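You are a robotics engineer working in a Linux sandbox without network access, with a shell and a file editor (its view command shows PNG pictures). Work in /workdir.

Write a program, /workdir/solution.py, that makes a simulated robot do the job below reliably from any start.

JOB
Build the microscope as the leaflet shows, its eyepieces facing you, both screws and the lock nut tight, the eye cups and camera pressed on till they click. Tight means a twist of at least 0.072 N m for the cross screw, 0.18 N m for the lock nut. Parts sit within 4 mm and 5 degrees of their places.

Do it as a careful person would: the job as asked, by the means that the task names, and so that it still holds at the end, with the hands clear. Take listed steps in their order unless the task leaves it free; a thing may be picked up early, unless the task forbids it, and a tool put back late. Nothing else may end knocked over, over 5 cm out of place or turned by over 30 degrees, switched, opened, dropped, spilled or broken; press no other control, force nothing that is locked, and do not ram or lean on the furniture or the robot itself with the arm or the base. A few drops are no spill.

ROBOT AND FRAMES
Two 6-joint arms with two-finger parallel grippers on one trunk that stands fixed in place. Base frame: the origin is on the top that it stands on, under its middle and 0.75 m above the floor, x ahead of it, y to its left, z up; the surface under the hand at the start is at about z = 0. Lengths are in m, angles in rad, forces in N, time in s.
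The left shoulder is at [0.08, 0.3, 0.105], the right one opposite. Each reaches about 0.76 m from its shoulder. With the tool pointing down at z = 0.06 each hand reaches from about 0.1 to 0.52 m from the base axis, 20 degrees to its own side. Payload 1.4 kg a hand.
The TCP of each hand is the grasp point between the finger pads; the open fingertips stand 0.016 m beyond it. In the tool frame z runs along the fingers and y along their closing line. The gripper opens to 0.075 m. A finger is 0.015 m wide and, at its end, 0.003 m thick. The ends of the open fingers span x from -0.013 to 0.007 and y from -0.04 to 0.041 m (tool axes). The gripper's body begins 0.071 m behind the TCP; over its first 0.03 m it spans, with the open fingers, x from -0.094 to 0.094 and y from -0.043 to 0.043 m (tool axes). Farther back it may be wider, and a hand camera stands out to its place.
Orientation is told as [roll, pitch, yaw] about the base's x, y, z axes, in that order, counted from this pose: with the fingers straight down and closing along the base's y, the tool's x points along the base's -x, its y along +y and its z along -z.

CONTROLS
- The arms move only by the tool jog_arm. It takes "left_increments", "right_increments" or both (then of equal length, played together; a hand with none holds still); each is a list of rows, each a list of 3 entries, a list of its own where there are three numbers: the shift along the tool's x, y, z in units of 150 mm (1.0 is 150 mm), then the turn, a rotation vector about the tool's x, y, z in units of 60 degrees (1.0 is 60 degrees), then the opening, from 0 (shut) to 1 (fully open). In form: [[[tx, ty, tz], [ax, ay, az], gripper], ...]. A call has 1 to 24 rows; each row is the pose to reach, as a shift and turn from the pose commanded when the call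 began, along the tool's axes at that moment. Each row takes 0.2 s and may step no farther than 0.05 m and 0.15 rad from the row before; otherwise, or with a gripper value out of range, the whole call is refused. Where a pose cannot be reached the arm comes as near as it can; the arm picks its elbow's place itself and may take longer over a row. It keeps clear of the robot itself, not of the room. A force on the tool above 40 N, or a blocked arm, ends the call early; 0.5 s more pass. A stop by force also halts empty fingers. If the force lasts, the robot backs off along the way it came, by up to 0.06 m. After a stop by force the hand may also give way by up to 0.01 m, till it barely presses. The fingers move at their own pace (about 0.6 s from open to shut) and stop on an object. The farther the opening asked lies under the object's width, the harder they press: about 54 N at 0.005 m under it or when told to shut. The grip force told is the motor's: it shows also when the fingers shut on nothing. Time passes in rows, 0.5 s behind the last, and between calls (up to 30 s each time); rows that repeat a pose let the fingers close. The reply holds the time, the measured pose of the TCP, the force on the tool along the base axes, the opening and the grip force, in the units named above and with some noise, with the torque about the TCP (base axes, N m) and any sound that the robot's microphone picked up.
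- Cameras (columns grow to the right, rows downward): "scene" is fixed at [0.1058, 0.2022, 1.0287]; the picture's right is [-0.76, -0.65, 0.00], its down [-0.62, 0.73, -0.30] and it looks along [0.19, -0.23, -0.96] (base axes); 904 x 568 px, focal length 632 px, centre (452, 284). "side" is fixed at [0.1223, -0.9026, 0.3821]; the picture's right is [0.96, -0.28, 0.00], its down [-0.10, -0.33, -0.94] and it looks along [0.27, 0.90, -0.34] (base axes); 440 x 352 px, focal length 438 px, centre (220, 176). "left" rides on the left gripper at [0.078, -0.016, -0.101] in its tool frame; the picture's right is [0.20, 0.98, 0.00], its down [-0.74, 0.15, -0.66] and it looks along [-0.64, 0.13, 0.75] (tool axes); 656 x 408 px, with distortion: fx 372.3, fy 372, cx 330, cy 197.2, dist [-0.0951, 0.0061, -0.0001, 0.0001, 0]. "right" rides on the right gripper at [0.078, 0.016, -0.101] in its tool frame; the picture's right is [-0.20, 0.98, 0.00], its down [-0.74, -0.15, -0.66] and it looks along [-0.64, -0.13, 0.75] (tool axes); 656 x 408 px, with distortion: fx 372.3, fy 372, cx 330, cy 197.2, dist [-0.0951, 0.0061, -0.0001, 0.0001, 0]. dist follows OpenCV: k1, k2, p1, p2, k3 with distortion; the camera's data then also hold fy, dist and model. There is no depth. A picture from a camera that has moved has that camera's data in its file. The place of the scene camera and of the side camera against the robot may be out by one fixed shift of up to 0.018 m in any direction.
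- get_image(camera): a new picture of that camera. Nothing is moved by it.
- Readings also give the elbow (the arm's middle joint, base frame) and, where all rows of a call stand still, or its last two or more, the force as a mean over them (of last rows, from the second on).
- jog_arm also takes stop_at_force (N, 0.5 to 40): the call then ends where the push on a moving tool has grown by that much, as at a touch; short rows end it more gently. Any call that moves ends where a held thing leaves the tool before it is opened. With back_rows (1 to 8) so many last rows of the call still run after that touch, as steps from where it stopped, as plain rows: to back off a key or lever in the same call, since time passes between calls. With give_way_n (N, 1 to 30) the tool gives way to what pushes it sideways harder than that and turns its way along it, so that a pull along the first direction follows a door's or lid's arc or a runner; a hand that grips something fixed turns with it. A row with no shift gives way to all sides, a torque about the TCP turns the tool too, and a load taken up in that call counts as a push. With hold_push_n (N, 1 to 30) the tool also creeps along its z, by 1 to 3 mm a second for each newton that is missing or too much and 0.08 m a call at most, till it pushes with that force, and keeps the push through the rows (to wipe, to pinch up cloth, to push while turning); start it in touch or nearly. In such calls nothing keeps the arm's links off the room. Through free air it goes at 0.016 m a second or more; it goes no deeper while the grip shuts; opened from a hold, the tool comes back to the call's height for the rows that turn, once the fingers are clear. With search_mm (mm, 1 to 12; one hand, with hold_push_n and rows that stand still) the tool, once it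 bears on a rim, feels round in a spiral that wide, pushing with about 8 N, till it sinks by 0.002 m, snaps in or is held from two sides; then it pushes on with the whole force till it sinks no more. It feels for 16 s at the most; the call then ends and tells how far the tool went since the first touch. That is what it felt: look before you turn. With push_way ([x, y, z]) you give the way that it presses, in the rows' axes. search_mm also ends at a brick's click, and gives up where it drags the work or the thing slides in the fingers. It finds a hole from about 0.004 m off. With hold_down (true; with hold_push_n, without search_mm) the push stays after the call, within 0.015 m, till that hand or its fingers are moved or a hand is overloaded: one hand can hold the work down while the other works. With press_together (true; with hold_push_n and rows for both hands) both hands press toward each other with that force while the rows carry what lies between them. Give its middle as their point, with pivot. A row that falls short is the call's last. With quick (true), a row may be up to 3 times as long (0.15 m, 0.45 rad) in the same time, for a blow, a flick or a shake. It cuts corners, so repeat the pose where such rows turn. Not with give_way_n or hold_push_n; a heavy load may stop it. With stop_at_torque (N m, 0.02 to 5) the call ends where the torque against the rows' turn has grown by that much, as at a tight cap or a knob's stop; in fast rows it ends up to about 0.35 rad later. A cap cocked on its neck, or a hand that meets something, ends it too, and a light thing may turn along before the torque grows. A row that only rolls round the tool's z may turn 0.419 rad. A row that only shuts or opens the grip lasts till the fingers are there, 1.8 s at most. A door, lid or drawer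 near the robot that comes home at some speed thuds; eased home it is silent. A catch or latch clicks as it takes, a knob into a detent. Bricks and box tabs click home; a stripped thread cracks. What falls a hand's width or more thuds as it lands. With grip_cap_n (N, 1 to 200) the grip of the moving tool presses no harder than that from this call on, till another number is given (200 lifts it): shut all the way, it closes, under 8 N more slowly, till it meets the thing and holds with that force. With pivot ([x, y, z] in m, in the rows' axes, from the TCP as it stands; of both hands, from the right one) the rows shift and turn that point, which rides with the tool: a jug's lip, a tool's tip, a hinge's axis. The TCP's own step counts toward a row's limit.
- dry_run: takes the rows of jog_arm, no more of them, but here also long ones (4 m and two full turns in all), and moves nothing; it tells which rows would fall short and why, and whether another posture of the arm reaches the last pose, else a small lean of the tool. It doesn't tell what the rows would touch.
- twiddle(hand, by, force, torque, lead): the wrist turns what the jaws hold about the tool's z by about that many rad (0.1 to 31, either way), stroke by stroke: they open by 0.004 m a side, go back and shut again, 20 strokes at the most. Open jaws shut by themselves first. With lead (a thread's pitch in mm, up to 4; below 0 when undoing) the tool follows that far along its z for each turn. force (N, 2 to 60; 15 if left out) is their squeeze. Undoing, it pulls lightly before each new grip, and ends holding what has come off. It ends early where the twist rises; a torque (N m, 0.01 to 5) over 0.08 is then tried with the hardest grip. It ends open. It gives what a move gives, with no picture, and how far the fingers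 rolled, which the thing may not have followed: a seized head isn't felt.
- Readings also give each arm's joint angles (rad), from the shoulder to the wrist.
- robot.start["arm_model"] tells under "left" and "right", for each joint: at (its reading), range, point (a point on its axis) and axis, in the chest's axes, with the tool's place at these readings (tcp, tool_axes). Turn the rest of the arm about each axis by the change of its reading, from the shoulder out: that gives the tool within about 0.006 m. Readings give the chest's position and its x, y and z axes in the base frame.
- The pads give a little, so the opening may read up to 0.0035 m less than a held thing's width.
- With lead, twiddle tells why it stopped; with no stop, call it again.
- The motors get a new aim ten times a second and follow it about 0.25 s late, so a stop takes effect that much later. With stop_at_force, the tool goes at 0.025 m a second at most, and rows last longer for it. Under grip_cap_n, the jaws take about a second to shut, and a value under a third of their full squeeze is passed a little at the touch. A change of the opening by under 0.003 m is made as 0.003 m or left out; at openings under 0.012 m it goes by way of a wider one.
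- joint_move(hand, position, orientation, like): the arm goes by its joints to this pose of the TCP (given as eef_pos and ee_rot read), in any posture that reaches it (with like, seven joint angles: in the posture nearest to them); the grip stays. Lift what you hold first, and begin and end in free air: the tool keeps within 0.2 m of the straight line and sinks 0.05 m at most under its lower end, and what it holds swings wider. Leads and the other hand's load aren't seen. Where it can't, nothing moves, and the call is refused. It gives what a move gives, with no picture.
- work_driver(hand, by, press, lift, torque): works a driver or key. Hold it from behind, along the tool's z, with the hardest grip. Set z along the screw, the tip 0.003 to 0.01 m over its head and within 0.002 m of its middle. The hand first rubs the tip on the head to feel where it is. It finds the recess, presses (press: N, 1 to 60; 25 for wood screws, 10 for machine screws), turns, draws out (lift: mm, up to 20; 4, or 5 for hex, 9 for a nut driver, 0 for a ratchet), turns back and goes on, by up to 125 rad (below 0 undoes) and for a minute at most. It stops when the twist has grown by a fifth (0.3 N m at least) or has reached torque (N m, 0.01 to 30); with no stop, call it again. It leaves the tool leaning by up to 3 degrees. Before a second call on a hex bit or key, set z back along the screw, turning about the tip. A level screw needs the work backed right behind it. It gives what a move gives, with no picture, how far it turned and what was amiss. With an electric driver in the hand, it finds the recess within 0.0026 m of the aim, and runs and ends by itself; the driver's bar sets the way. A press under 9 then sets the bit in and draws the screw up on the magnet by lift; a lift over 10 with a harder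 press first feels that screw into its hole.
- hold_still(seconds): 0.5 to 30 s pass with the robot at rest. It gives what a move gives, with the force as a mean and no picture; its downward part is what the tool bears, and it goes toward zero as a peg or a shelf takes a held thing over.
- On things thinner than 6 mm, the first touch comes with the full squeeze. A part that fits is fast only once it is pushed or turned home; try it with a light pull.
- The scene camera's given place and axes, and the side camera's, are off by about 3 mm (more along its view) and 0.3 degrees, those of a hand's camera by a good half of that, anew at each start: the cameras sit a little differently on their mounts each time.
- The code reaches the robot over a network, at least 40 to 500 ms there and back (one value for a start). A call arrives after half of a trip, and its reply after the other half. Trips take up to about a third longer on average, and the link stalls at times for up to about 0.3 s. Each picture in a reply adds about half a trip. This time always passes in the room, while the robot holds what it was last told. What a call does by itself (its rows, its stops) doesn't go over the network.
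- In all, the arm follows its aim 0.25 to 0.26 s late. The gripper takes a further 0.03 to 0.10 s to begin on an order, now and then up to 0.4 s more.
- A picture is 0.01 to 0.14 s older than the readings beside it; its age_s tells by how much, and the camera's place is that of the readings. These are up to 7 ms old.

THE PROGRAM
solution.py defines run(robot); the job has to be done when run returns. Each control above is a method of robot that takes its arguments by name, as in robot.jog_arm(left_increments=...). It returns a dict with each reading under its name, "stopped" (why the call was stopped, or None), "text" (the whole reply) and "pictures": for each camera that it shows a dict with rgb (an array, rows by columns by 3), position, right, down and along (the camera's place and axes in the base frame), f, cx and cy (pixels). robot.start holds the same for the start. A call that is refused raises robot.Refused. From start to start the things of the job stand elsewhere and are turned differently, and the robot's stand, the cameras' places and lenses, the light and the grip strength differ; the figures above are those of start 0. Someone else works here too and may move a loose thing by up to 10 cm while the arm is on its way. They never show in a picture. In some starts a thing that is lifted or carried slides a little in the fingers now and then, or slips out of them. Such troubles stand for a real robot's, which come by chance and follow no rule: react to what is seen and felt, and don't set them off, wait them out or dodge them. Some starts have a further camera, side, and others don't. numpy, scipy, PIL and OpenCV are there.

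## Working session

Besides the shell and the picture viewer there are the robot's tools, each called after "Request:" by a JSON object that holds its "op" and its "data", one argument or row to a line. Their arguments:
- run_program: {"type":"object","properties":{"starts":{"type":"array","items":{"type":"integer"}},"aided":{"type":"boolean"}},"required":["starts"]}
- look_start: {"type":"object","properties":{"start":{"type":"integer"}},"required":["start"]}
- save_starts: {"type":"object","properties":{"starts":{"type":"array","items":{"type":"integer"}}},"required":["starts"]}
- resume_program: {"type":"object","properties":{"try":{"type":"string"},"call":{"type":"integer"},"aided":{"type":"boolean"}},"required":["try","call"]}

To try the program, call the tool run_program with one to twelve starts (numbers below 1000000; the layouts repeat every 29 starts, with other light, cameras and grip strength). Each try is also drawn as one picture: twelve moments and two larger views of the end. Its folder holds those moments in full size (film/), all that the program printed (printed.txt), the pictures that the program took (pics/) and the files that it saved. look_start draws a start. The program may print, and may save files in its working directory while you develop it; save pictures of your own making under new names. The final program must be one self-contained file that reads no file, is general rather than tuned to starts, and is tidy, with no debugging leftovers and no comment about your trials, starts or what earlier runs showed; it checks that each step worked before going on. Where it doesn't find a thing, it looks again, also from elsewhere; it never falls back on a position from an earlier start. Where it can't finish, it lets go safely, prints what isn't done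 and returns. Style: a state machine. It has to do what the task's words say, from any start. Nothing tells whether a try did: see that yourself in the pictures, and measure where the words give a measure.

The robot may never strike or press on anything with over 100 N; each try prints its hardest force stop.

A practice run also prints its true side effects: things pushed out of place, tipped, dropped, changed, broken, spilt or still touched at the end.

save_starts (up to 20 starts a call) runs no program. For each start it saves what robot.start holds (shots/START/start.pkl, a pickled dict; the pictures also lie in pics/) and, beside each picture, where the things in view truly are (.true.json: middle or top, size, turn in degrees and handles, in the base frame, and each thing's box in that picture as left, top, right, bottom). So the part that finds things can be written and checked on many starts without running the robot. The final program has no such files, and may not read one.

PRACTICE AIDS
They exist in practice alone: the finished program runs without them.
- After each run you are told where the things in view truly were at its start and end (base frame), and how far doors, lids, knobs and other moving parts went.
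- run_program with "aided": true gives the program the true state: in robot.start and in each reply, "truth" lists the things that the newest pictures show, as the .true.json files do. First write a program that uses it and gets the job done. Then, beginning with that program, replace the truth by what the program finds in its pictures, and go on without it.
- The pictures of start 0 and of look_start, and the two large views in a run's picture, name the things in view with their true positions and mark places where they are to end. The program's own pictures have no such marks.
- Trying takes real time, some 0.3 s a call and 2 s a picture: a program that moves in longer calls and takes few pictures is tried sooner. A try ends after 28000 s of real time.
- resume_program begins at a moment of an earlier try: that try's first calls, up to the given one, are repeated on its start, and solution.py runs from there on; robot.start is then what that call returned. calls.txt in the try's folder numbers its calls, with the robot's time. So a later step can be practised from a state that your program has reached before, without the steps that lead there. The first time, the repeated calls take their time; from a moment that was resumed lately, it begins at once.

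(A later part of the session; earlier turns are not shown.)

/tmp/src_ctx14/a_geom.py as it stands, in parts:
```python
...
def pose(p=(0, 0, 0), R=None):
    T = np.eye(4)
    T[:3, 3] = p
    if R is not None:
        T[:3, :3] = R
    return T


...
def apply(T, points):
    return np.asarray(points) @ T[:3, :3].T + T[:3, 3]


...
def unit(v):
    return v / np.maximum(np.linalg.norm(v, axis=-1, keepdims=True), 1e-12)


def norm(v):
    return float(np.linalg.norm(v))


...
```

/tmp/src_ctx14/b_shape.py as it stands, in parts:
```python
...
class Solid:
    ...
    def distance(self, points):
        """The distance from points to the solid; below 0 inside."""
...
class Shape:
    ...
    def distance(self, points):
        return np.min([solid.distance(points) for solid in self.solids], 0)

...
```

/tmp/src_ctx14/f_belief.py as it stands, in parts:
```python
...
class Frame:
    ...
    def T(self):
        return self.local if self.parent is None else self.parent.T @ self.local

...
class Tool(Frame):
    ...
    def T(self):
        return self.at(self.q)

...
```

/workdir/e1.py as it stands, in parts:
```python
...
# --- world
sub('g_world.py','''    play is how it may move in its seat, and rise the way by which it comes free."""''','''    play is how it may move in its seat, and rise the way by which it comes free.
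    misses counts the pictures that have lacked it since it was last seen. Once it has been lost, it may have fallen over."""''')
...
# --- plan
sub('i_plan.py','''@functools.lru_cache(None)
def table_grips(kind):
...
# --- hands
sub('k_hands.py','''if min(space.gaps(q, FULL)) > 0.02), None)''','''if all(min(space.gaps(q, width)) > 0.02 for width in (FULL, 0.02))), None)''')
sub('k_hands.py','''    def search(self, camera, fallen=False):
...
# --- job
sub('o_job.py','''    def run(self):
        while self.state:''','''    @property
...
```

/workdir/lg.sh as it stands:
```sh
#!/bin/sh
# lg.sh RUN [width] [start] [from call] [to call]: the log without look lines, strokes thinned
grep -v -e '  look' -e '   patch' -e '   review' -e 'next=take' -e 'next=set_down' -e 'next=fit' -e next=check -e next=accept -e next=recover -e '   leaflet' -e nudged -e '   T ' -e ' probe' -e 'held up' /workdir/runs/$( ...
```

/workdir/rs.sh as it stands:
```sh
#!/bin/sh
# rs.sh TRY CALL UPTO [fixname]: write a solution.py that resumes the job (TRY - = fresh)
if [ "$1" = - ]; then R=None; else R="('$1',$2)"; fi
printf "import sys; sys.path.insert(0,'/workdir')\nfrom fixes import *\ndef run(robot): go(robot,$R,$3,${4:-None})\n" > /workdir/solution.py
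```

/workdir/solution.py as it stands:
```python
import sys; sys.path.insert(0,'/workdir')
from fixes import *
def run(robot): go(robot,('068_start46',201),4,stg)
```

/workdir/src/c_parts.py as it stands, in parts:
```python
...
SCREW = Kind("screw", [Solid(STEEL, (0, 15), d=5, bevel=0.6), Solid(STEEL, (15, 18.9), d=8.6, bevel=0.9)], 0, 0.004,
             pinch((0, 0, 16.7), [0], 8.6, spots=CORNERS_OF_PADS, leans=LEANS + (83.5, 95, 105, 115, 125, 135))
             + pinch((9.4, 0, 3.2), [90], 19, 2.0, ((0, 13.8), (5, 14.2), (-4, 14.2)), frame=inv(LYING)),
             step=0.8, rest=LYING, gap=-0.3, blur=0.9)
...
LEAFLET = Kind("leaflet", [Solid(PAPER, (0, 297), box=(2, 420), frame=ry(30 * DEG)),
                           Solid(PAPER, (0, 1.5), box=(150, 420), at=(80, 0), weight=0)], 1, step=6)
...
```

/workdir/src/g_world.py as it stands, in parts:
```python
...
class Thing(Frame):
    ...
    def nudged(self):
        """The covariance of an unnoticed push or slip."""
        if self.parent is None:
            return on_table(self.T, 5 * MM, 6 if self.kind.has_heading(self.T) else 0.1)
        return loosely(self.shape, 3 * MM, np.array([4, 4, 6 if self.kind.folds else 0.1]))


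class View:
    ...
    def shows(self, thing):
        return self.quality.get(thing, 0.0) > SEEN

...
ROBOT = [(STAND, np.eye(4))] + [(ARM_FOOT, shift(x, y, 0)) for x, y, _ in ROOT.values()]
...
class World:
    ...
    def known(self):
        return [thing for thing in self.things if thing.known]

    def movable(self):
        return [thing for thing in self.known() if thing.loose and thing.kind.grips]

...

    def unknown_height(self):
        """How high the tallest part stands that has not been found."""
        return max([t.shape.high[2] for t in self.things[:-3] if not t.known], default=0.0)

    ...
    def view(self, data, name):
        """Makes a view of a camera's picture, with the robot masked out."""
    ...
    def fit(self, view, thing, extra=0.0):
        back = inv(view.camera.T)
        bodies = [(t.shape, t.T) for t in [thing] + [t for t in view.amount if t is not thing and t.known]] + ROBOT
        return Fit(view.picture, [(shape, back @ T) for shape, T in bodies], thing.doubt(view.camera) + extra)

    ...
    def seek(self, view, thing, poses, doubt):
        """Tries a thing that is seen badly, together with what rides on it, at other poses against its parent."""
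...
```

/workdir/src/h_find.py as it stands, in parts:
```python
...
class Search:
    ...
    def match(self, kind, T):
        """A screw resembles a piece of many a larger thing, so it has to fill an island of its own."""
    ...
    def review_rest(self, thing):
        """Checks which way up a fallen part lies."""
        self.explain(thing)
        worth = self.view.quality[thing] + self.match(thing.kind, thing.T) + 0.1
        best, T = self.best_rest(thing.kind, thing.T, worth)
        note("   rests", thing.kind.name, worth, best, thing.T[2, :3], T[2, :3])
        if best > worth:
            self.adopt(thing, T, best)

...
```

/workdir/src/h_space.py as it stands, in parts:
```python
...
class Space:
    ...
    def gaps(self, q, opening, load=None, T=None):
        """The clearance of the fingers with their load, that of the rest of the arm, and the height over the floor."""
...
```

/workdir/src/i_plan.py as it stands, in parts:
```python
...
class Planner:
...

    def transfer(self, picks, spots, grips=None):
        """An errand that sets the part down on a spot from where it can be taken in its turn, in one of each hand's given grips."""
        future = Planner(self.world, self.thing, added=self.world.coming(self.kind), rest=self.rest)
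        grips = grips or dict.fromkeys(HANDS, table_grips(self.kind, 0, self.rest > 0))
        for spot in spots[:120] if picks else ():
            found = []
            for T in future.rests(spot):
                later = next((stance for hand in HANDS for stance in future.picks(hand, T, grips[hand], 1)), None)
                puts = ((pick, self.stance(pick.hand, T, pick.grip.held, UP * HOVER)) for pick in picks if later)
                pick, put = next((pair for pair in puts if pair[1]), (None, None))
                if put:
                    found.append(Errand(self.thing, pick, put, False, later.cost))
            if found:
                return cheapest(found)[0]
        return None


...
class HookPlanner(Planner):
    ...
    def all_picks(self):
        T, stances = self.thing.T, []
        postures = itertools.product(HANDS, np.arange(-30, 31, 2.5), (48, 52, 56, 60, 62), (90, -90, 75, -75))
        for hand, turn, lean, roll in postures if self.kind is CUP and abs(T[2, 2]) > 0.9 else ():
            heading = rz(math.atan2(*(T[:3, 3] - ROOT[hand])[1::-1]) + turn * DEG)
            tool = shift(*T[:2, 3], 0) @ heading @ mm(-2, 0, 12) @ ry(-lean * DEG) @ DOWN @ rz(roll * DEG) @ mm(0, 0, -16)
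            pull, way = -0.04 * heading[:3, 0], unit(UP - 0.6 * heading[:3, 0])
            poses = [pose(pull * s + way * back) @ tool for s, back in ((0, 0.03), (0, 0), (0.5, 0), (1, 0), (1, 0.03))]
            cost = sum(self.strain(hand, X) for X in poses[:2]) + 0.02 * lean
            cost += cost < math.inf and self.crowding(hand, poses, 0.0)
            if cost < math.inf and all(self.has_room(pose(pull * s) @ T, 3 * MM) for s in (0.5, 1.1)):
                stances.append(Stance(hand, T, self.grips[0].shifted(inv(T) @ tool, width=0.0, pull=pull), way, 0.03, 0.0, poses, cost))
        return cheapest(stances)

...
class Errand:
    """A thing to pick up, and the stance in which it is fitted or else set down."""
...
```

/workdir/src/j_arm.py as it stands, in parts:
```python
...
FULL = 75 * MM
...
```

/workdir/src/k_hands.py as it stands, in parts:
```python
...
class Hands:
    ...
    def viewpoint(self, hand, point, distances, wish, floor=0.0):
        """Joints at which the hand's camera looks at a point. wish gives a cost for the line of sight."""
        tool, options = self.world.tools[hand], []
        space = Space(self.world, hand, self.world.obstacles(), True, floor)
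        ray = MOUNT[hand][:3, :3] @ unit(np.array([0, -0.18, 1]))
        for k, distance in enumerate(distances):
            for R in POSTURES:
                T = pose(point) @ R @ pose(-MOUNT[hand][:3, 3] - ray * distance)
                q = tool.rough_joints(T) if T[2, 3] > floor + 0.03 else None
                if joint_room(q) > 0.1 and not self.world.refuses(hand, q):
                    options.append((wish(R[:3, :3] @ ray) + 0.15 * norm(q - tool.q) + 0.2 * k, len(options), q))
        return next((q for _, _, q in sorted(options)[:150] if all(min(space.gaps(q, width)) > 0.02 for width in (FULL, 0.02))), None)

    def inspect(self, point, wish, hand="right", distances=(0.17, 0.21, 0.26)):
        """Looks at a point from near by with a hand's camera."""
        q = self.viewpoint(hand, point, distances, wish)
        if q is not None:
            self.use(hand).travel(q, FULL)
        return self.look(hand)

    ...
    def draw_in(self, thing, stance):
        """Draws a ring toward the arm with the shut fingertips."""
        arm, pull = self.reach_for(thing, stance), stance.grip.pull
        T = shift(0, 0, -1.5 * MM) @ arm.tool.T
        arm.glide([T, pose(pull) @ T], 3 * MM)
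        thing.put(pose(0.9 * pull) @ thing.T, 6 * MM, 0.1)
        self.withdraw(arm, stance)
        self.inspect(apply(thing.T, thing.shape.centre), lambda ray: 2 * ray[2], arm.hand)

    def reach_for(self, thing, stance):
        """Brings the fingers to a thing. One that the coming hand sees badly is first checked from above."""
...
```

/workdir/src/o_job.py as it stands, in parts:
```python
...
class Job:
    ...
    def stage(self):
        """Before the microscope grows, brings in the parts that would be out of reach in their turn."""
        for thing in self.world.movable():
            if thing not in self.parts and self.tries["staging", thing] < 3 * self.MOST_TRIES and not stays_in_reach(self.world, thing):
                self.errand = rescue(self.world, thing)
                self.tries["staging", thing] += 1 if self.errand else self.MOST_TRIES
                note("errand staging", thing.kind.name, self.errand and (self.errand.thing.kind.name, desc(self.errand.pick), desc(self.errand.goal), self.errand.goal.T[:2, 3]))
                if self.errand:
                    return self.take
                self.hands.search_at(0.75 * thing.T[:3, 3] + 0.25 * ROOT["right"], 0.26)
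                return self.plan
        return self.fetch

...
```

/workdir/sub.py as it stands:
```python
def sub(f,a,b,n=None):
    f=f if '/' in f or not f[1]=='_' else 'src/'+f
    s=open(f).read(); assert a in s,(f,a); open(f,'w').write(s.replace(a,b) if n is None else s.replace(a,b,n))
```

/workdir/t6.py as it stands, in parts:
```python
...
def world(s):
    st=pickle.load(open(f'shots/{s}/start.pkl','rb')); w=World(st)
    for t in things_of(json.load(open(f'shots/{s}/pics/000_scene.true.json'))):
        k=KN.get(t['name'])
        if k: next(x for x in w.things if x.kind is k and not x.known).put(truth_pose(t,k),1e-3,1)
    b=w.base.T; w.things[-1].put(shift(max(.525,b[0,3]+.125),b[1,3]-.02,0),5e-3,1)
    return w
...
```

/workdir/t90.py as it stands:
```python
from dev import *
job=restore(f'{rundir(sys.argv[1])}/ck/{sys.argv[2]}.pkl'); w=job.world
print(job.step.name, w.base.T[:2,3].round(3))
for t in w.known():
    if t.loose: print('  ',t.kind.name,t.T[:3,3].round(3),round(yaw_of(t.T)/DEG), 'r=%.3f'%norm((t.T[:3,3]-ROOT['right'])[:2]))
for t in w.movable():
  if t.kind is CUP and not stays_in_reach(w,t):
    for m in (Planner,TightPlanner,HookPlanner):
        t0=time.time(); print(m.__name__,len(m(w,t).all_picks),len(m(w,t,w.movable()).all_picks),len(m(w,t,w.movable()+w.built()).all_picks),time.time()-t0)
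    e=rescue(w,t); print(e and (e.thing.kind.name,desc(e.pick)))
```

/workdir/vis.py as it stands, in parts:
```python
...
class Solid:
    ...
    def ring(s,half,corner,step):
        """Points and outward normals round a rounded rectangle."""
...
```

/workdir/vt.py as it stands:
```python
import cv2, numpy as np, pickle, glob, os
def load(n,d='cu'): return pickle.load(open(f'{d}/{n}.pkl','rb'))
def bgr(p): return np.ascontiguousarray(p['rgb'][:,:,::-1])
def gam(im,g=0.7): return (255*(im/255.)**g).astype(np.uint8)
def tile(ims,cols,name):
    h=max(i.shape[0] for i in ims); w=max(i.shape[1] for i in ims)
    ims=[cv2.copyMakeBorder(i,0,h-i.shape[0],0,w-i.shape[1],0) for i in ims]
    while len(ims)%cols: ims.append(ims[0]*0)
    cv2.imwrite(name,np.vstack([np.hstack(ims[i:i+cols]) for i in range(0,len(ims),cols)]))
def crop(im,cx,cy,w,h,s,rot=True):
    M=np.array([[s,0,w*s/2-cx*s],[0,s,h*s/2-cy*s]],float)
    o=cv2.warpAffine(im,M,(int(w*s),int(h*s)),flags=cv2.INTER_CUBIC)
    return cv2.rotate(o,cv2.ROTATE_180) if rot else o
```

View /workdir/v/a.png

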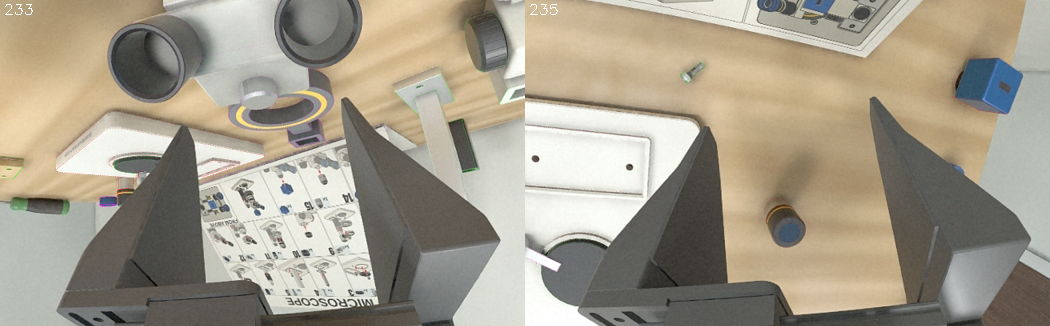

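```bash
cd /workdir; python3 - <<'E'
from sub import sub
sub('o_job.py','''        for thing in self.world.movable():
            if thing not in self.parts and self.tries["staging"''','''        for thing in sorted(self.world.movable(), key=lambda thing: self.tries["staging", thing]):
            if thing not in self.parts and self.tries["staging"''')
E
./rs.sh 072_start46 314 4 stg
```

```text
(no output)
```

Request:
{"op": "resume_program", "data": {
  "try": "072_start46",
  "call": 314,
  "aided": true
}}

```text
start 46: the program ran to its end; ended at 542 s after 0 calls; force stops 0; side effects: none; picture: runs/073_start46/film.png
truly, at the start (base frame, m): microscope base middle [0.362, -0.49, 0.015], turned -90.0 degrees; stage disc middle [0.196, -0.291, 0.004], turned 1.0 degrees; stage clip middle [0.2, -0.362, 0.009], turned -134.0 degrees; stage clip middle [0.222, -0.464, 0.009], turned -84.0 degrees; upright column middle [0.475, -0.218, 0.089], turned 0.0 degrees; long spacer middle [0.649, -0.213, 0.035], turned -177.0 degrees; ring lamp middle [0.394, -0.325, 0.01], turned -108.0 degrees; short spacer middle [0.517, -0.131, 0.01], turned -118.0 degrees; focus arm middle [0.359, -0.138, 0.025], turned -99.0 degrees; zoom barrel middle [0.478, -0.63, 0.051], turned -84.0 degrees; binocular head middle [0.466, -0.745, 0.031], turned -90.0 degrees; eyepiece middle [0.387, -0.645, 0.022], turned -65.0 degrees; eyepiece middle [0.086, -0.589, 0.022], turned -127.0 degrees; camera tube middle [0.157, -0.62, 0.021], turned -101.0 degrees; cross screw middle [0.296, -0.599, 0.004], turned 142.0 degrees; cross screw middle [0.497, -0.56, 0.004], turned -43.0 degrees
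truly, at the end (base frame, m): microscope base middle [0.362, -0.49, 0.015], turned -90.0 degrees; stage disc middle [0.332, -0.49, 0.022], turned -14.0 degrees; stage clip middle [0.349, -0.524, 0.027], turned 118.0 degrees; stage clip middle [0.349, -0.457, 0.027], turned -118.0 degrees; upright column middle [0.475, -0.218, 0.089], turned 0.0 degrees; long spacer middle [0.649, -0.213, 0.035], turned -177.0 degrees; ring lamp middle [0.394, -0.325, 0.01], turned -108.0 degrees; short spacer middle [0.517, -0.131, 0.01], turned -118.0 degrees; focus arm middle [0.359, -0.138, 0.025], turned -99.0 degrees; zoom barrel middle [0.104, -0.717, 0.051], turned -129.0 degrees; binocular head middle [0.26, -0.261, 0.031], turned -120.0 degrees; eyepiece middle [0.387, -0.645, 0.022], turned -65.0 degrees; eyepiece middle [0.086, -0.589, 0.022], turned -127.0 degrees; camera tube middle [0.157, -0.62, 0.021], turned -101.0 degrees; cross screw middle [0.296, -0.599, 0.004], turned 142.0 degrees; lock nut middle [0.168, -0.219, 0.009], turned -15.0 degrees
```

```bash
cd /workdir; tail -12 runs/073_start46/log.txt | cut -c1-200; tail -2 runs/072_start46/calls.txt | cut -c1-100; grep "^314 " runs/072_start46/log.txt | cut -c1-100
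```

```text
                 ~~~~~~~~~~^^
  File "/workdir/src/o_job.py", line 148, in take
    self.hands.draw_in(self.errand.thing, self.errand.pick)
    ~~~~~~~~~~~~~~~~~~^^^^^^^^^^^^^^^^^^^^^^^^^^^^^^^^^^^^^
  File "/workdir/fixes.py", line 90, in d
    note('HOOK',t.T[:3,3],tr()); d0(H,t,s); note('HOOKED',t.T[:3,3],tr())
                          ~~^^
  File "/workdir/fixes.py", line 89, in <lambda>
    tr=lambda:[x['centre'] for x in rob.truth if 'cup' in x['name']]
                                    ^^^^^^^^^
TypeError: 'NoneType' object is not iterable

405 674.2 s jog_arm
406 674.4 s get_image
314   look base:228/0.82 colum:116/0.87 disc:89/0.98 camer:73/0.70 lamp:69/0.84 clip:62/0.91 cup:46/
314 == checkpoint column next=plan t=542 cpu=20
314 == checkpoint column next=stage t=542 cpu=20
314 == checkpoint column next=fetch t=542 cpu=20
314 errand column column False r c0.6 l57 w20 h0 z82 r c0.9 l57 w20 h-90 z82 [0.175 -0.46]
314 == checkpoint column next=take t=542 cpu=22
```

```bash
cd /workdir; sed -i "s/for x in rob.truth if 'cup'/for x in rob.truth or [] if 'cup'/" fixes.py; ./rs.sh 072_start46 314 4 stg
```

```text
(no output)
```

Request:
{"op": "resume_program", "data": {
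  "try": "072_start46",
  "call": 314,
  "aided": true
}}

```text
start 46: the program ran to its end; ended at 2122 s after 651 calls; force stops 0; side effects: none; picture: runs/074_start46/film.png
truly, at the start (base frame, m): microscope base middle [0.362, -0.49, 0.015], turned -90.0 degrees; stage disc middle [0.196, -0.291, 0.004], turned 1.0 degrees; stage clip middle [0.2, -0.362, 0.009], turned -134.0 degrees; stage clip middle [0.222, -0.464, 0.009], turned -84.0 degrees; upright column middle [0.475, -0.218, 0.089], turned 0.0 degrees; long spacer middle [0.649, -0.213, 0.035], turned -177.0 degrees; ring lamp middle [0.394, -0.325, 0.01], turned -108.0 degrees; short spacer middle [0.517, -0.131, 0.01], turned -118.0 degrees; focus arm middle [0.359, -0.138, 0.025], turned -99.0 degrees; zoom barrel middle [0.478, -0.63, 0.051], turned -84.0 degrees; binocular head middle [0.466, -0.745, 0.031], turned -90.0 degrees; eyepiece middle [0.387, -0.645, 0.022], turned -65.0 degrees; eyepiece middle [0.086, -0.589, 0.022], turned -127.0 degrees; camera tube middle [0.157, -0.62, 0.021], turned -101.0 degrees; cross screw middle [0.296, -0.599, 0.004], turned 142.0 degrees; cross screw middle [0.497, -0.56, 0.004], turned -43.0 degrees
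truly, at the end (base frame, m): microscope base middle [0.362, -0.49, 0.015], turned -90.0 degrees; stage disc middle [0.332, -0.49, 0.022], turned -14.0 degrees; stage clip middle [0.349, -0.524, 0.027], turned 118.0 degrees; stage clip middle [0.349, -0.457, 0.027], turned -118.0 degrees; upright column middle [0.475, -0.218, 0.089], turned 0.0 degrees; long spacer middle [0.649, -0.213, 0.035], turned -177.0 degrees; ring lamp middle [0.394, -0.325, 0.01], turned -108.0 degrees; short spacer middle [0.517, -0.131, 0.01], turned -118.0 degrees; focus arm middle [0.359, -0.138, 0.025], turned -99.0 degrees; zoom barrel middle [0.104, -0.717, 0.051], turned -129.0 degrees; binocular head middle [0.26, -0.261, 0.031], turned -120.0 degrees; eyepiece middle [0.387, -0.645, 0.022], turned -65.0 degrees; eyepiece middle [0.086, -0.589, 0.022], turned -127.0 degrees; camera tube middle [0.157, -0.62, 0.021], turned -101.0 degrees; cross screw middle [0.497, -0.56, 0.004], turned -43.0 degrees; lock nut middle [0.168, -0.219, 0.009], turned -15.0 degrees
Stopped because the eye cup is not in its place.
Not done: the column, the left screw, the right screw, the long spacer, the ring lamp, the short spacer, the focus arm, the lock nut, the zoom barrel, the binocular head, the left eyepiece, the right eyepiece, the left eye cup, the right eye cup, the camera tube, the camera.
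```

```bash
cd /workdir; grep "errand\|HOOK\|TROUBLE\|!\|Error" runs/074_start46/log.txt | cut -c1-190 | head -30
```

```text
314 errand staging eye cup ('eye cup', 'r c2.4 l0 w0 h-22 z20', 'r c2.4 l0 w0 h-22 z20', array([ 0.61, -0.75]))
314 HOOK [0.614 -0.75 2.62e-05] []
326 TROUBLE the eye cup is not in its place
334 errand staging eye cup ('eye cup', 'r c2.4 l0 w0 h-22 z-4', 'r c2.4 l0 w0 h-22 z-4', array([ 0.61, -0.75]))
334 HOOK [0.614 -0.75 0.016] [[0.298, -0.707, 0.008]]
346 TROUBLE the eye cup is not in its place
354 errand staging eye cup ('eye cup', 'r c2.4 l0 w0 h-22 z-4', 'r c2.4 l0 w0 h-22 z-4', array([ 0.61, -0.75]))
354 HOOK [0.614 -0.75 0.016] [[0.298, -0.707, 0.008]]
366 TROUBLE the eye cup is not in its place
549 errand staging eye cup ('eye cup', 'r c2.4 l0 w0 h-22 z20', 'r c2.4 l0 w0 h-22 z20', array([ 0.61, -0.75]))
549 HOOK [0.614 -0.749 1.07e-06] [[0.298, -0.707, 0.008]]
561 TROUBLE the eye cup is not in its place
579 errand staging eye cup ('eye cup', 'r c2.4 l0 w0 h-22 z-4', 'r c2.4 l0 w0 h-22 z-4', array([ 0.61, -0.75]))
579 HOOK [0.614 -0.749 0.016] []
593 TROUBLE the eye cup is not in its place
687 errand staging eye cup ('eye cup', 'r c2.2 l0 w0 h-22 z20', 'r c2.2 l0 w0 h-22 z20', array([ 0.61, -0.75]))
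687 HOOK [0.611 -0.749 6.11e-07] []
699 TROUBLE the eye cup is not in its place
854 errand staging eye cup ('eye cup', 'r c2.3 l0 w0 h-22 z20', 'r c2.3 l0 w0 h-22 z20', array([ 0.61, -0.75]))
854 HOOK [0.613 -0.749 1.18e-07] []
866 TROUBLE the eye cup is not in its place
874 errand staging eye cup ('eye cup', 'r c2.4 l0 w0 h-22 z-4', 'r c2.4 l0 w0 h-22 z-4', array([ 0.61, -0.75]))
874 HOOK [0.614 -0.75 0.016] []
886 TROUBLE the eye cup is not in its place
894 errand staging eye cup ('eye cup', 'r c2.4 l0 w0 h-22 z-4', 'r c2.4 l0 w0 h-22 z-4', array([ 0.61, -0.75]))
894 HOOK [0.614 -0.75 0.016] []
906 TROUBLE the eye cup is not in its place
913 errand staging eye cup ('eye cup', 'r c2.4 l0 w0 h-22 z-4', 'r c2.4 l0 w0 h-22 z-4', array([ 0.61, -0.75]))
913 HOOK [0.614 -0.749 0.016] []
925 TROUBLE the eye cup is not in its place
```

```bash
cd /workdir; ./lg.sh 74 150 46 314 346 | grep -v "== " | head -30; python3 ov.py 74_46 316 320 326 -s 0.7
```

```text
314 errand staging eye cup ('eye cup', 'r c2.4 l0 w0 h-22 z20', 'r c2.4 l0 w0 h-22 z20', array([ 0.61, -0.75]))
314 HOOK [0.614 -0.75 2.62e-05] []
326 TROUBLE the eye cup is not in its place
334 errand staging eye cup ('eye cup', 'r c2.4 l0 w0 h-22 z-4', 'r c2.4 l0 w0 h-22 z-4', array([ 0.61, -0.75]))
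334 HOOK [0.614 -0.75 0.016] [[0.298, -0.707, 0.008]]
342     rest [-0.00032 0.00014 1] 1.722
342     rest [0.000332 0.000138 -1] 1.711
342    rests eye cup 1.824 1.824 [-1.13e-05 3.73e-06 -1] [-1.13e-05 3.73e-06 -1]
346 TROUBLE the eye cup is not in its placeTraceback (most recent call last):
  File "/workdir/ov.py", line 10, in <module>
    w,d,name=replay(a[0],n); v=w.view(d,name)
             ~~~~~~^^^^^^^^
  File "/workdir/dev.py", line 65, in replay
    w,d,name=Up(io.BytesIO(zlib.decompress(open(f'{rundir(r)}/o/{n}.z','rb').read()))).load(); d['rgb']=cv2.imdecode(d['rgb'],1)
                                           ~~~~^^^^^^^^^^^^^^^^^^^^^^^^^^^^^
FileNotFoundError: [Errno 2] No such file or directory: '/workdir/runs/074_start46/o/0.z'
```

View /workdir/v/a.png

```text
The path /workdir/v/a.png does not exist. Please provide a valid path.
```

```bash
cd /workdir; grep "^3[12][0-9] " runs/074_start46/log.txt | grep -v "== " | cut -c1-150; ls runs/074_start46/o | sort -n | head -4 | tr '\n' ' '; python3 ov.py 74_46 322 326 -s 0.8
```

```text
314 errand staging eye cup ('eye cup', 'r c2.4 l0 w0 h-22 z20', 'r c2.4 l0 w0 h-22 z20', array([ 0.61, -0.75]))
314 HOOK [0.614 -0.75 2.62e-05] []
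318   look cup:174/0.10
322   look cup:117/0.79
326   look cup:175/0.11
326 TROUBLE the eye cup is not in its place
318.z 322.z 326.z 330.z 322 cup:117/0.79
326 cup:175/0.11
```

View /workdir/v/a.png

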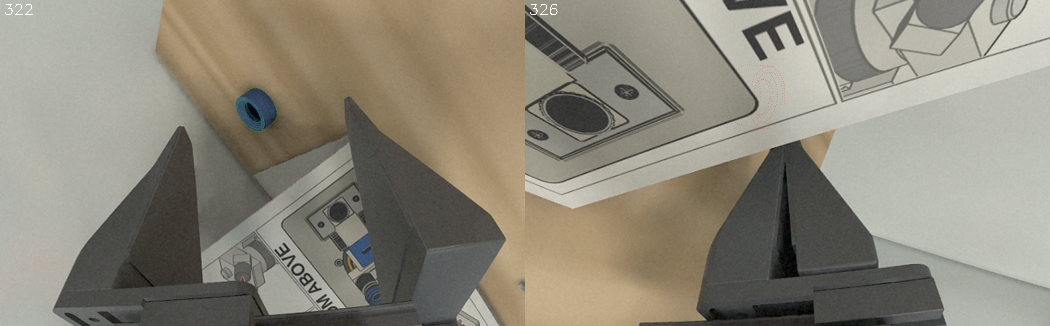

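```bash
cd /workdir; grep -n "def may_show" -A9 src/d_picture.py; grep -n "def match" -A16 src/h_find.py; grep -n "def confirm" -A16 src/h_find.py; grep -n "^class Edges" -A32 src/d_picture.py
```

```text
58:    def may_show(self, centre, radius):
59-        reach = (self.c + 40) / self.f * 1.12 * centre[2] + 1.5 * radius
60-        return centre[2] > 0 and bool((np.abs(centre[:2]) < reach).all())
61-
62-    def gradients(self, scale):
63-        if scale not in self.slopes:
64-            image = cv2.GaussianBlur(self.planes, (0, 0), 0.6 * scale)
65-            gain = self.free[..., None] * (1 + scale / 3) / 8 / (image[..., :3].mean(-1, keepdims=True) + 40)
66-            self.slopes[scale] = [cv2.Sobel(image, -1, *d) * gain.astype(np.float32) for d in ((1, 0), (0, 1))]
67-        return self.slopes[scale]
106:    def match(self, kind, T):
107-        """A screw resembles a piece of many a larger thing, so it has to fill an island of its own."""
108-        likeness = self.likeness(kind.shape, T)[0]
109-        if kind is not SCREW:
110-            return likeness
111-        own = self.outline(kind.shape, T)
112-        island = np.isin(self.islands, np.setdiff1d(self.islands[own], [0]))
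113-        overlap = (own & island).sum() / max((own | island).sum(), 1)
114-        return min(0.15 + (likeness + overlap) / 2, 3.5 * (overlap - 0.25))
115-
116-    def guess(self, kind, middle, reach, rest, yaws=None):
117-        """The pose near a point at which the colours agree best, and how well."""
118-        steps = np.linspace(-reach, reach, 11)
119-        shifts, best = grid(steps, steps, 0.0), (-1.0, None)
120-        for yaw in yaws or np.arange(0, 360 // (1 if abs(rest[2, 2]) < 0.9 else kind.folds or 360), 15):
121-            T = kind.laid(rest, middle, yaw * DEG)
122-            scores = self.likeness(kind.shape, T, shifts, 150)
150:    def confirm(self, kind, T, metres, degrees):
151-        """Fits a guess to the edges. Gives its worth and pose."""
152-        if not kind.has_heading(T):
153-            degrees = 0.1
154-        A = adjoint(inv(T) @ self.view.camera.T)
155-        prior = on_table(T, metres, degrees) + A @ self.view.camera.doubt() @ A.T
156-        fit = Fit(self.picture, [(kind.shape, self.back @ T)] + self.others, prior)
157-        if fit.amount < 5 or fit.solve().quality < SEEN:
158-            return 0.0, T
159-        T = inv(self.back) @ fit.T
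160-        return fit.quality + self.match(kind, T), T
161-
162-    def best_turn(self, kind, T, worth):
163-        """The best of a pose and of those turned from it that may be taken for it."""
164-        turns = ((), (180,), (-20, 20, 70, 90, 110))[kind.folds] if abs(T[2, 2]) > 0.9 else range(20, 360, 20)
165-        for angles in ((-25, 0, 25, 155, 180, 205), (-12, 12, 168, 180, 192)) if kind is SCREW else (turns,):
166-            others = [self.confirm(kind, about(apply(T, kind.shape.centre), rz(angle * DEG)) @ T, 2 * MM, 6) for angle in angles]
70:class Edges:
71-    """The samples of one body's edges that a picture should show."""
72-
73-    def __init__(self, picture, bodies, k):
74-        shape, T = bodies[k]
75-        P, tangent, owner, weight = shape.outline(inv(T)[:3, 3])
76-        seen = apply(T, P)
77-        uv = picture.project(seen)
78-        along = (picture.project(seen + 1e-4 * tangent @ T[:3, :3].T) - uv) / 1e-4
79-        weight = weight * np.minimum(np.linalg.norm(along, axis=1) * shape.step / 3, 1.0)
80-        j = np.flatnonzero((weight > 0) & (seen[:, 2] > 0.02) & picture.shows(uv))
81-        normal = unit(along[j])[:, ::-1] * [1, -1]
82-        depth, what = cast(bodies, picture.rays(np.vstack([uv[j] - normal, uv[j] + normal])))
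83-        depth, what, z = np.minimum(depth, 9).reshape(2, -1), what.reshape(2, -1, 4), seen[j, 2]
84-        slack = 3 * MM + 5 * z / picture.f[0]
85-        own = (what[..., 0] == k) & (what[..., 1] == owner[j]) & (np.abs(depth - z) < slack)
86-        alike = (what[0][:, [0, 2, 3]] == what[1][:, [0, 2, 3]]).all(1) & (np.abs(depth[0] - depth[1]) < slack)
87-        keep = own.any(0) & (depth.min(0) > z - slack) & ~alike
88-        self.index = j[keep]
89-        self.P, self.uv, self.normal = P[self.index], uv[self.index], normal[keep]
90-        colour = what[:, keep, 3]
91-        look = ALBEDO[colour] * np.where(what[:, keep, 2:3] > 0, WALL_SHADE, 1.0)
92-        self.signed = (np.linalg.norm(look[1] - look[0], axis=1) > 45) & (colour != STEEL).all(0)
93-        self.step = unit(look[1] - look[0])
94-        self.tint = ((colour[0] == WOOD) & (colour[1] == STEEL)) * 1.0 - ((colour[1] == WOOD) & (colour[0] == STEEL))
95-        self.coarse = np.clip(shape.blur * picture.f[0] / z[keep], 1.0, 3.0)
96-        self.plain = np.where(colour[0] != colour[1], 1.0, np.where(self.signed, 0.5, 0.25))
97-        self.weight = weight[self.index] * np.where(self.signed | (colour[0] != colour[1]), 1.0, 0.4)
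98-
99-    def follow(self, picture, T):
100-        self.uv = picture.project(apply(T, self.P))
101-
102-    def strength(self, slope, rows=slice(None)):
```

```bash
cd /workdir; python3 - <<'E'
from sub import sub
sub('g_world.py','''        bodies = [(t.shape, t.T) for t in [thing] + [t for t in view.amount if t is not thing and t.known]] + ROBOT
''','''        others = [t for t in self.known() if t is not thing and (t in view.amount or t.kind is LEAFLET)]
        bodies = [(t.shape, t.T) for t in [thing] + others] + ROBOT
''')
sub('h_find.py','''        """A screw resembles a piece of many a larger thing, so it has to fill an island of its own."""
        likeness = self.likeness(kind.shape, T)[0]
        if kind is not SCREW:
            return likeness
''','''        """A part more likely stands than not. A screw resembles a piece of many a larger thing, so it has to fill an island of its own."""
        likeness = self.likeness(kind.shape, T)[0]
        if kind is not SCREW:
            return likeness - 0.07 * (T[2, 2] < 0.9)
''')
sub('h_find.py','self.match(thing.kind, thing.T) + 0.1\n','self.match(thing.kind, thing.T) + 0.05\n')
E
grep -n "rests\[0\]\|rest=" src/c_parts.py | head -5; ./rs.sh 072_start46 314 4 stg
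```

```text
52:    def __init__(self, name, solids, folds, mass=0.0, grips=(), step=1.5, rest=np.eye(4), falls=(), gap=0.8, blur=0.35):
108:             step=0.8, rest=LYING, gap=-0.3, blur=0.9)
```

Request:
{"op": "resume_program", "data": {
  "try": "072_start46",
  "call": 314,
  "aided": true
}}

```text
start 46: the program ran to its end; ended at 960 s after 211 calls; force stops 0; side effects: none; picture: runs/075_start46/film.png
truly, at the start (base frame, m): microscope base middle [0.362, -0.49, 0.015], turned -90.0 degrees; stage disc middle [0.196, -0.291, 0.004], turned 1.0 degrees; stage clip middle [0.2, -0.362, 0.009], turned -134.0 degrees; stage clip middle [0.222, -0.464, 0.009], turned -84.0 degrees; upright column middle [0.475, -0.218, 0.089], turned 0.0 degrees; long spacer middle [0.649, -0.213, 0.035], turned -177.0 degrees; ring lamp middle [0.394, -0.325, 0.01], turned -108.0 degrees; short spacer middle [0.517, -0.131, 0.01], turned -118.0 degrees; focus arm middle [0.359, -0.138, 0.025], turned -99.0 degrees; zoom barrel middle [0.478, -0.63, 0.051], turned -84.0 degrees; binocular head middle [0.466, -0.745, 0.031], turned -90.0 degrees; eyepiece middle [0.387, -0.645, 0.022], turned -65.0 degrees; eyepiece middle [0.086, -0.589, 0.022], turned -127.0 degrees; camera tube middle [0.157, -0.62, 0.021], turned -101.0 degrees; cross screw middle [0.296, -0.599, 0.004], turned 142.0 degrees; cross screw middle [0.497, -0.56, 0.004], turned -43.0 degrees
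truly, at the end (base frame, m): microscope base middle [0.362, -0.49, 0.015], turned -90.0 degrees; stage disc middle [0.332, -0.49, 0.022], turned -14.0 degrees; stage clip middle [0.349, -0.524, 0.027], turned 118.0 degrees; stage clip middle [0.349, -0.457, 0.027], turned -118.0 degrees; upright column middle [0.422, -0.49, 0.107], turned -90.0 degrees; long spacer middle [0.649, -0.213, 0.035], turned -177.0 degrees; ring lamp middle [0.394, -0.325, 0.01], turned -108.0 degrees; short spacer middle [0.517, -0.131, 0.01], turned -118.0 degrees; focus arm middle [0.359, -0.138, 0.025], turned -99.0 degrees; zoom barrel middle [0.104, -0.717, 0.051], turned -129.0 degrees; binocular head middle [0.26, -0.261, 0.031], turned -120.0 degrees; eyepiece middle [0.387, -0.645, 0.022], turned -65.0 degrees; eyepiece middle [0.086, -0.589, 0.022], turned -127.0 degrees; camera tube middle [0.157, -0.62, 0.021], turned -101.0 degrees; cross screw middle [0.497, -0.56, 0.004], turned -43.0 degrees; lock nut middle [0.168, -0.219, 0.009], turned -15.0 degrees
```

```bash
cd /workdir; grep "errand\|HOOK\|TROUBLE\|!\|Error" runs/075_start46/log.txt | cut -c1-190 | head -20
```

```text
314 errand staging eye cup ('eye cup', 'r c2.4 l0 w0 h-22 z20', 'r c2.4 l0 w0 h-22 z20', array([ 0.61, -0.75]))
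314 HOOK [0.614 -0.75 2.62e-05] []
339 HOOKED [0.58 -0.736 2.94e-05] []
339 errand staging eye cup ('eye cup', 'r c1.7 l0 w0 h-22 z22', 'r c1.7 l0 w0 h-22 z22', array([ 0.58, -0.74]))
339 HOOK [0.58 -0.736 2.94e-05] []
345 TROUBLE the eye cup is not in its place
450 errand staging eye cup None
452 errand staging eye cup None
454 errand staging eye cup None
456 errand column column False r c0.8 l64 w20 h0 z52 r c1.0 l64 w20 h-90 z52 [0.49 -0.395]
479 errand column column True r c0.8 l51 w20 h-90^ z55 r c1.0 l51 w20 h-90^ z55 b0.3 [0.414 -0.485]
```

```bash
cd /workdir; grep "^3[2345][0-9] " runs/075_start46/log.txt | grep -v "== " | cut -c1-130 | head -30; python3 ov.py 75_46 339 343 345 -s 0.7; python3 t90.py 75_46 450 | grep -i "cup\|Planner"
```

```text
322   look cup:117/0.78
326   look 
328   look 
332    held up [-0.941 0.936 -1.52]
339   look cup:129/0.15 base:32/0.98 screw:22/0.86
339 HOOKED [0.58 -0.736 2.94e-05] []
339 errand staging eye cup ('eye cup', 'r c1.7 l0 w0 h-22 z22', 'r c1.7 l0 w0 h-22 z22', array([ 0.58, -0.74]))
339 HOOK [0.58 -0.736 2.94e-05] []
342   look cup:78/0.14
345   look cup:130/0.17 base:33/0.98 screw:22/0.86
345 TROUBLE the eye cup is not in its place
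347   look base:27/0.98 screw:17/0.86
349   nudged long spacer 0.4653 0.6213 [-6.6 1.2 0.0|-0.0 0.0 -1.7]
349   nudged camera 0.4544 0.913 [0.3 4.0 -0.0|0.0 -0.0 -2.9]
349   look base:173/0.71 lamp:192/0.84 arm:149/0.83 head:126/0.87 barre:123/0.88 colum:66/0.82 space:40/0.62 camer:35/0.91 space:3
351   look base:149/0.90 clip:66/0.87 screw:32/0.89 disc:15/0.67
353   look 
355   look eyepi:106/0.81
357   look base:170/0.95 lamp:63/0.79 clip:52/0.70 eyepi:38/0.85 screw:22/0.89
359   look camer:103/0.73 eyepi:104/0.85 screw:7/0.89
339 cup:129/0.15 base:32/0.98 screw:22/0.86
343 cup:78/0.14
345 cup:130/0.17 base:33/0.98 screw:22/0.86
   eye cup [ 0.58 -0.73  0.02] 173 r=0.672
   eye cup [ 0.29 -0.7   0.  ] -45 r=0.463
Planner 0 0 0 0.18021488189697266
TightPlanner 0 0 0 0.1708207130432129
HookPlanner 0 0 0 0.0016560554504394531
```

View /workdir/v/a.png

```text
The path /workdir/v/a.png does not exist. Please provide a valid path.
```

```bash
cd /workdir; python3 ov.py 75_46 339 345 -s 0.8
```

```text
339 cup:129/0.15 base:32/0.98 screw:22/0.86
345 cup:130/0.17 base:33/0.98 screw:22/0.86
```

View /workdir/v/a.png

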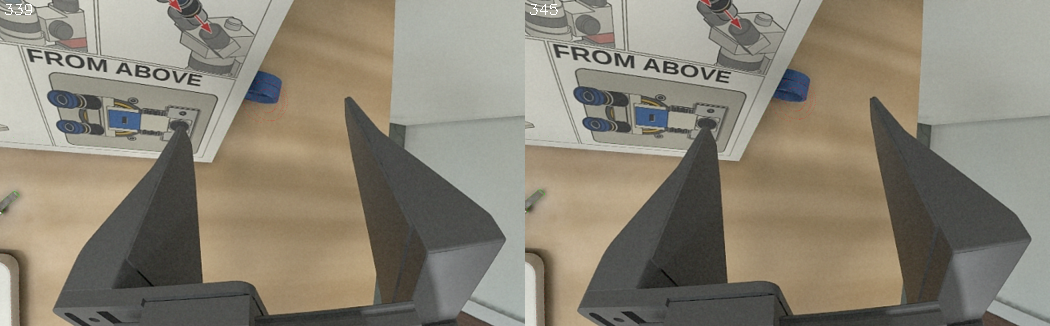

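```bash
cd /workdir; python3 - <<'E'
from sub import sub
sub('k_hands.py','''        return next((q for _, _, q in sorted(options)[:150] if all(min(space.gaps(q, width)) > 0.02 for width in (FULL, 0.02))), None)
''','''        ranked = sorted((cost + 2 * self.world.screened(point, eye), k, q) for cost, k, q, eye in sorted(options)[:300])
        return next((q for _, _, q in ranked if all(min(space.gaps(q, width)) > 0.02 for width in (FULL, 0.02))), None)
''')
sub('k_hands.py','''len(options), q))
        ranked''','''len(options), q, (T @ MOUNT[hand])[:3, 3]))
        ranked''')
sub('g_world.py','''    def unknown_height(self):''','''    def screened(self, point, eye):
        """Whether a leaflet stands in or near a line of sight."""
        line = point + np.outer(np.linspace(0.15, 1, 12), eye - point)
        return any(t.shape.distance(apply(inv(t.T), line)).min() < 0.018 for t in self.things[-2:] if t.known)

    def unknown_height(self):''')
sub('i_plan.py','''(48, 52, 56, 60, 62), (90, -90, 75, -75))
        for hand, turn, lean, roll in''','''(48, 52, 56, 60, 62), (90, -90, 75, -75))
        for hand, turn, lean, roll in''')
sub('i_plan.py','''            pull, way = -0.04 * heading[:3, 0], unit(UP - 0.6 * heading[:3, 0])
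''','''            pull, way = max(-0.05 * (heading @ rz(veer * DEG))[:3, 0] for veer in (0, -25, 25)], key=self.gain), unit(UP - 0.6 * heading[:3, 0])
'''.replace('max(-','max([-'))
sub('i_plan.py','''    def transfer(self, picks, spots, grips=None):
        return next((Errand(self.thing, pick, pick, False)''','''    def gain(self, pull):
        """How near to an arm and how far from the other things a pull brings the ring."""
        place = self.thing.T[:3, 3] + pull + UP * 0.02
        room = min(shape.distance(apply(inv(T), place[None]))[0] for shape, T in self.others)
        return min(room, 0.07) - min(norm(place - root) for root in ROOT.values())

    def transfer(self, picks, spots, grips=None):
        return next((Errand(self.thing, pick, pick, False)''')
sub('k_hands.py','''        self.inspect(apply(thing.T, thing.shape.centre), lambda ray: 2 * ray[2], arm.hand)

    def reach_for''','''        view = self.inspect(apply(thing.T, thing.shape.centre), lambda ray: 2 * ray[2], arm.hand)
        if not view.shows(thing):
            self.world.seek(view, thing, [pose(-pull * s) @ thing.T for s in np.linspace(0, 0.9, 5)], thing.nudged())

    def reach_for''')
E
python3 t90.py 72_46 314 | tail -4; ./rs.sh 072_start46 314 4 stg
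```

```text
Planner 0 0 0 0.0219881534576416
TightPlanner 0 0 0 0.7084026336669922
HookPlanner 5 5 5 5.5223777294158936
('eye cup', 'r c2.4 l0 w0 h-22 z20')
```

Request:
{"op": "resume_program", "data": {
  "try": "072_start46",
  "call": 314,
  "aided": true
}}

```text
start 46: the program ran to its end; ended at 744 s after 121 calls; force stops 0; side effects: none; picture: runs/076_start46/film.png
truly, at the start (base frame, m): microscope base middle [0.362, -0.49, 0.015], turned -90.0 degrees; stage disc middle [0.196, -0.291, 0.004], turned 1.0 degrees; stage clip middle [0.2, -0.362, 0.009], turned -134.0 degrees; stage clip middle [0.222, -0.464, 0.009], turned -84.0 degrees; upright column middle [0.475, -0.218, 0.089], turned 0.0 degrees; long spacer middle [0.649, -0.213, 0.035], turned -177.0 degrees; ring lamp middle [0.394, -0.325, 0.01], turned -108.0 degrees; short spacer middle [0.517, -0.131, 0.01], turned -118.0 degrees; focus arm middle [0.359, -0.138, 0.025], turned -99.0 degrees; zoom barrel middle [0.478, -0.63, 0.051], turned -84.0 degrees; binocular head middle [0.466, -0.745, 0.031], turned -90.0 degrees; eyepiece middle [0.387, -0.645, 0.022], turned -65.0 degrees; eyepiece middle [0.086, -0.589, 0.022], turned -127.0 degrees; camera tube middle [0.157, -0.62, 0.021], turned -101.0 degrees; cross screw middle [0.296, -0.599, 0.004], turned 142.0 degrees; cross screw middle [0.497, -0.56, 0.004], turned -43.0 degrees
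truly, at the end (base frame, m): microscope base middle [0.362, -0.49, 0.015], turned -90.0 degrees; stage disc middle [0.332, -0.49, 0.022], turned -14.0 degrees; stage clip middle [0.349, -0.457, 0.027], turned -118.0 degrees; upright column middle [0.422, -0.49, 0.107], turned -90.0 degrees; long spacer middle [0.649, -0.213, 0.035], turned -177.0 degrees; ring lamp middle [0.394, -0.325, 0.01], turned -108.0 degrees; short spacer middle [0.517, -0.131, 0.01], turned -118.0 degrees; focus arm middle [0.359, -0.138, 0.025], turned -99.0 degrees; zoom barrel middle [0.104, -0.717, 0.051], turned -129.0 degrees; binocular head middle [0.26, -0.261, 0.031], turned -120.0 degrees; eyepiece middle [0.387, -0.645, 0.022], turned -65.0 degrees; eyepiece middle [0.086, -0.589, 0.022], turned -127.0 degrees; camera tube middle [0.157, -0.62, 0.021], turned -101.0 degrees; cross screw middle [0.497, -0.56, 0.004], turned -43.0 degrees; lock nut middle [0.168, -0.219, 0.009], turned -15.0 degrees; eye cup middle [0.298, -0.707, 0.008], turned 100.0 degrees
```

```bash
cd /workdir; grep "errand\|HOOK\|TROUBLE\|!\|Error\|look.* cup\|sought" runs/076_start46/log.txt | cut -c1-150 | head -30
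```

```text
314 errand staging eye cup ('eye cup', 'r c2.4 l0 w0 h-22 z20', 'r c2.4 l0 w0 h-22 z20', array([ 0.61, -0.75]))
314 HOOK [0.614 -0.75 2.62e-05] []
322   look cup:117/0.77
342   look cup:135/0.21
342   sought eye cup 0.2099 0.2591 [0.0 0.0 0.0|0.0 0.0 0.0]
342 HOOKED [0.569 -0.752 2.79e-05] []
342 errand staging eye cup ('eye cup', 'r c2.5 l51 w34 h-25 z21', 'r c2.4 l51 w34 h-25 z21', array([ 0.49, -0.39]))
344   look cup:134/0.25
344 TROUBLE the eye cup is not in its place
346 errand staging eye cup None
348   look base:311/0.95 eyepi:92/0.88 camer:72/0.44 clip:63/0.78 disc:58/0.92 cup:39/0.97 clip:31/0.91 screw:28/0.75
348 errand staging eye cup None
350   look base:308/0.93 eyepi:92/0.86 camer:71/0.46 clip:63/0.75 disc:55/0.93 cup:36/0.97 screw:28/0.81 clip:24/0.89
350 errand staging eye cup None
352   look base:309/0.93 eyepi:92/0.88 camer:73/0.64 clip:63/0.78 disc:55/0.85 cup:38/0.97 screw:28/0.80 clip:25/0.89
352 errand column column False r c0.6 l57 w20 h0 z82 r c0.8 l57 w20 h30 z82 [0.25 -0.36]
377 errand column column True r c0.7 l27 w20 h30^ z86 r c1.2 l27 w20 h-90^ z86 b0.4 [0.413 -0.486]
```

```bash
cd /workdir; python3 ov.py 76_46 322 342 -s 0.8; grep "^34[3-6] " runs/076_start46/log.txt | grep -v "== " | cut -c1-130
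```

```text
322 cup:117/0.77
342 cup:135/0.21
344   look cup:134/0.25
344 TROUBLE the eye cup is not in its place
346   look 
346    patch [343 97] 31.47 0.6741 eye cup 1.60 eye cup 0.00 eye cup 0.00
346 errand staging eye cup None
```

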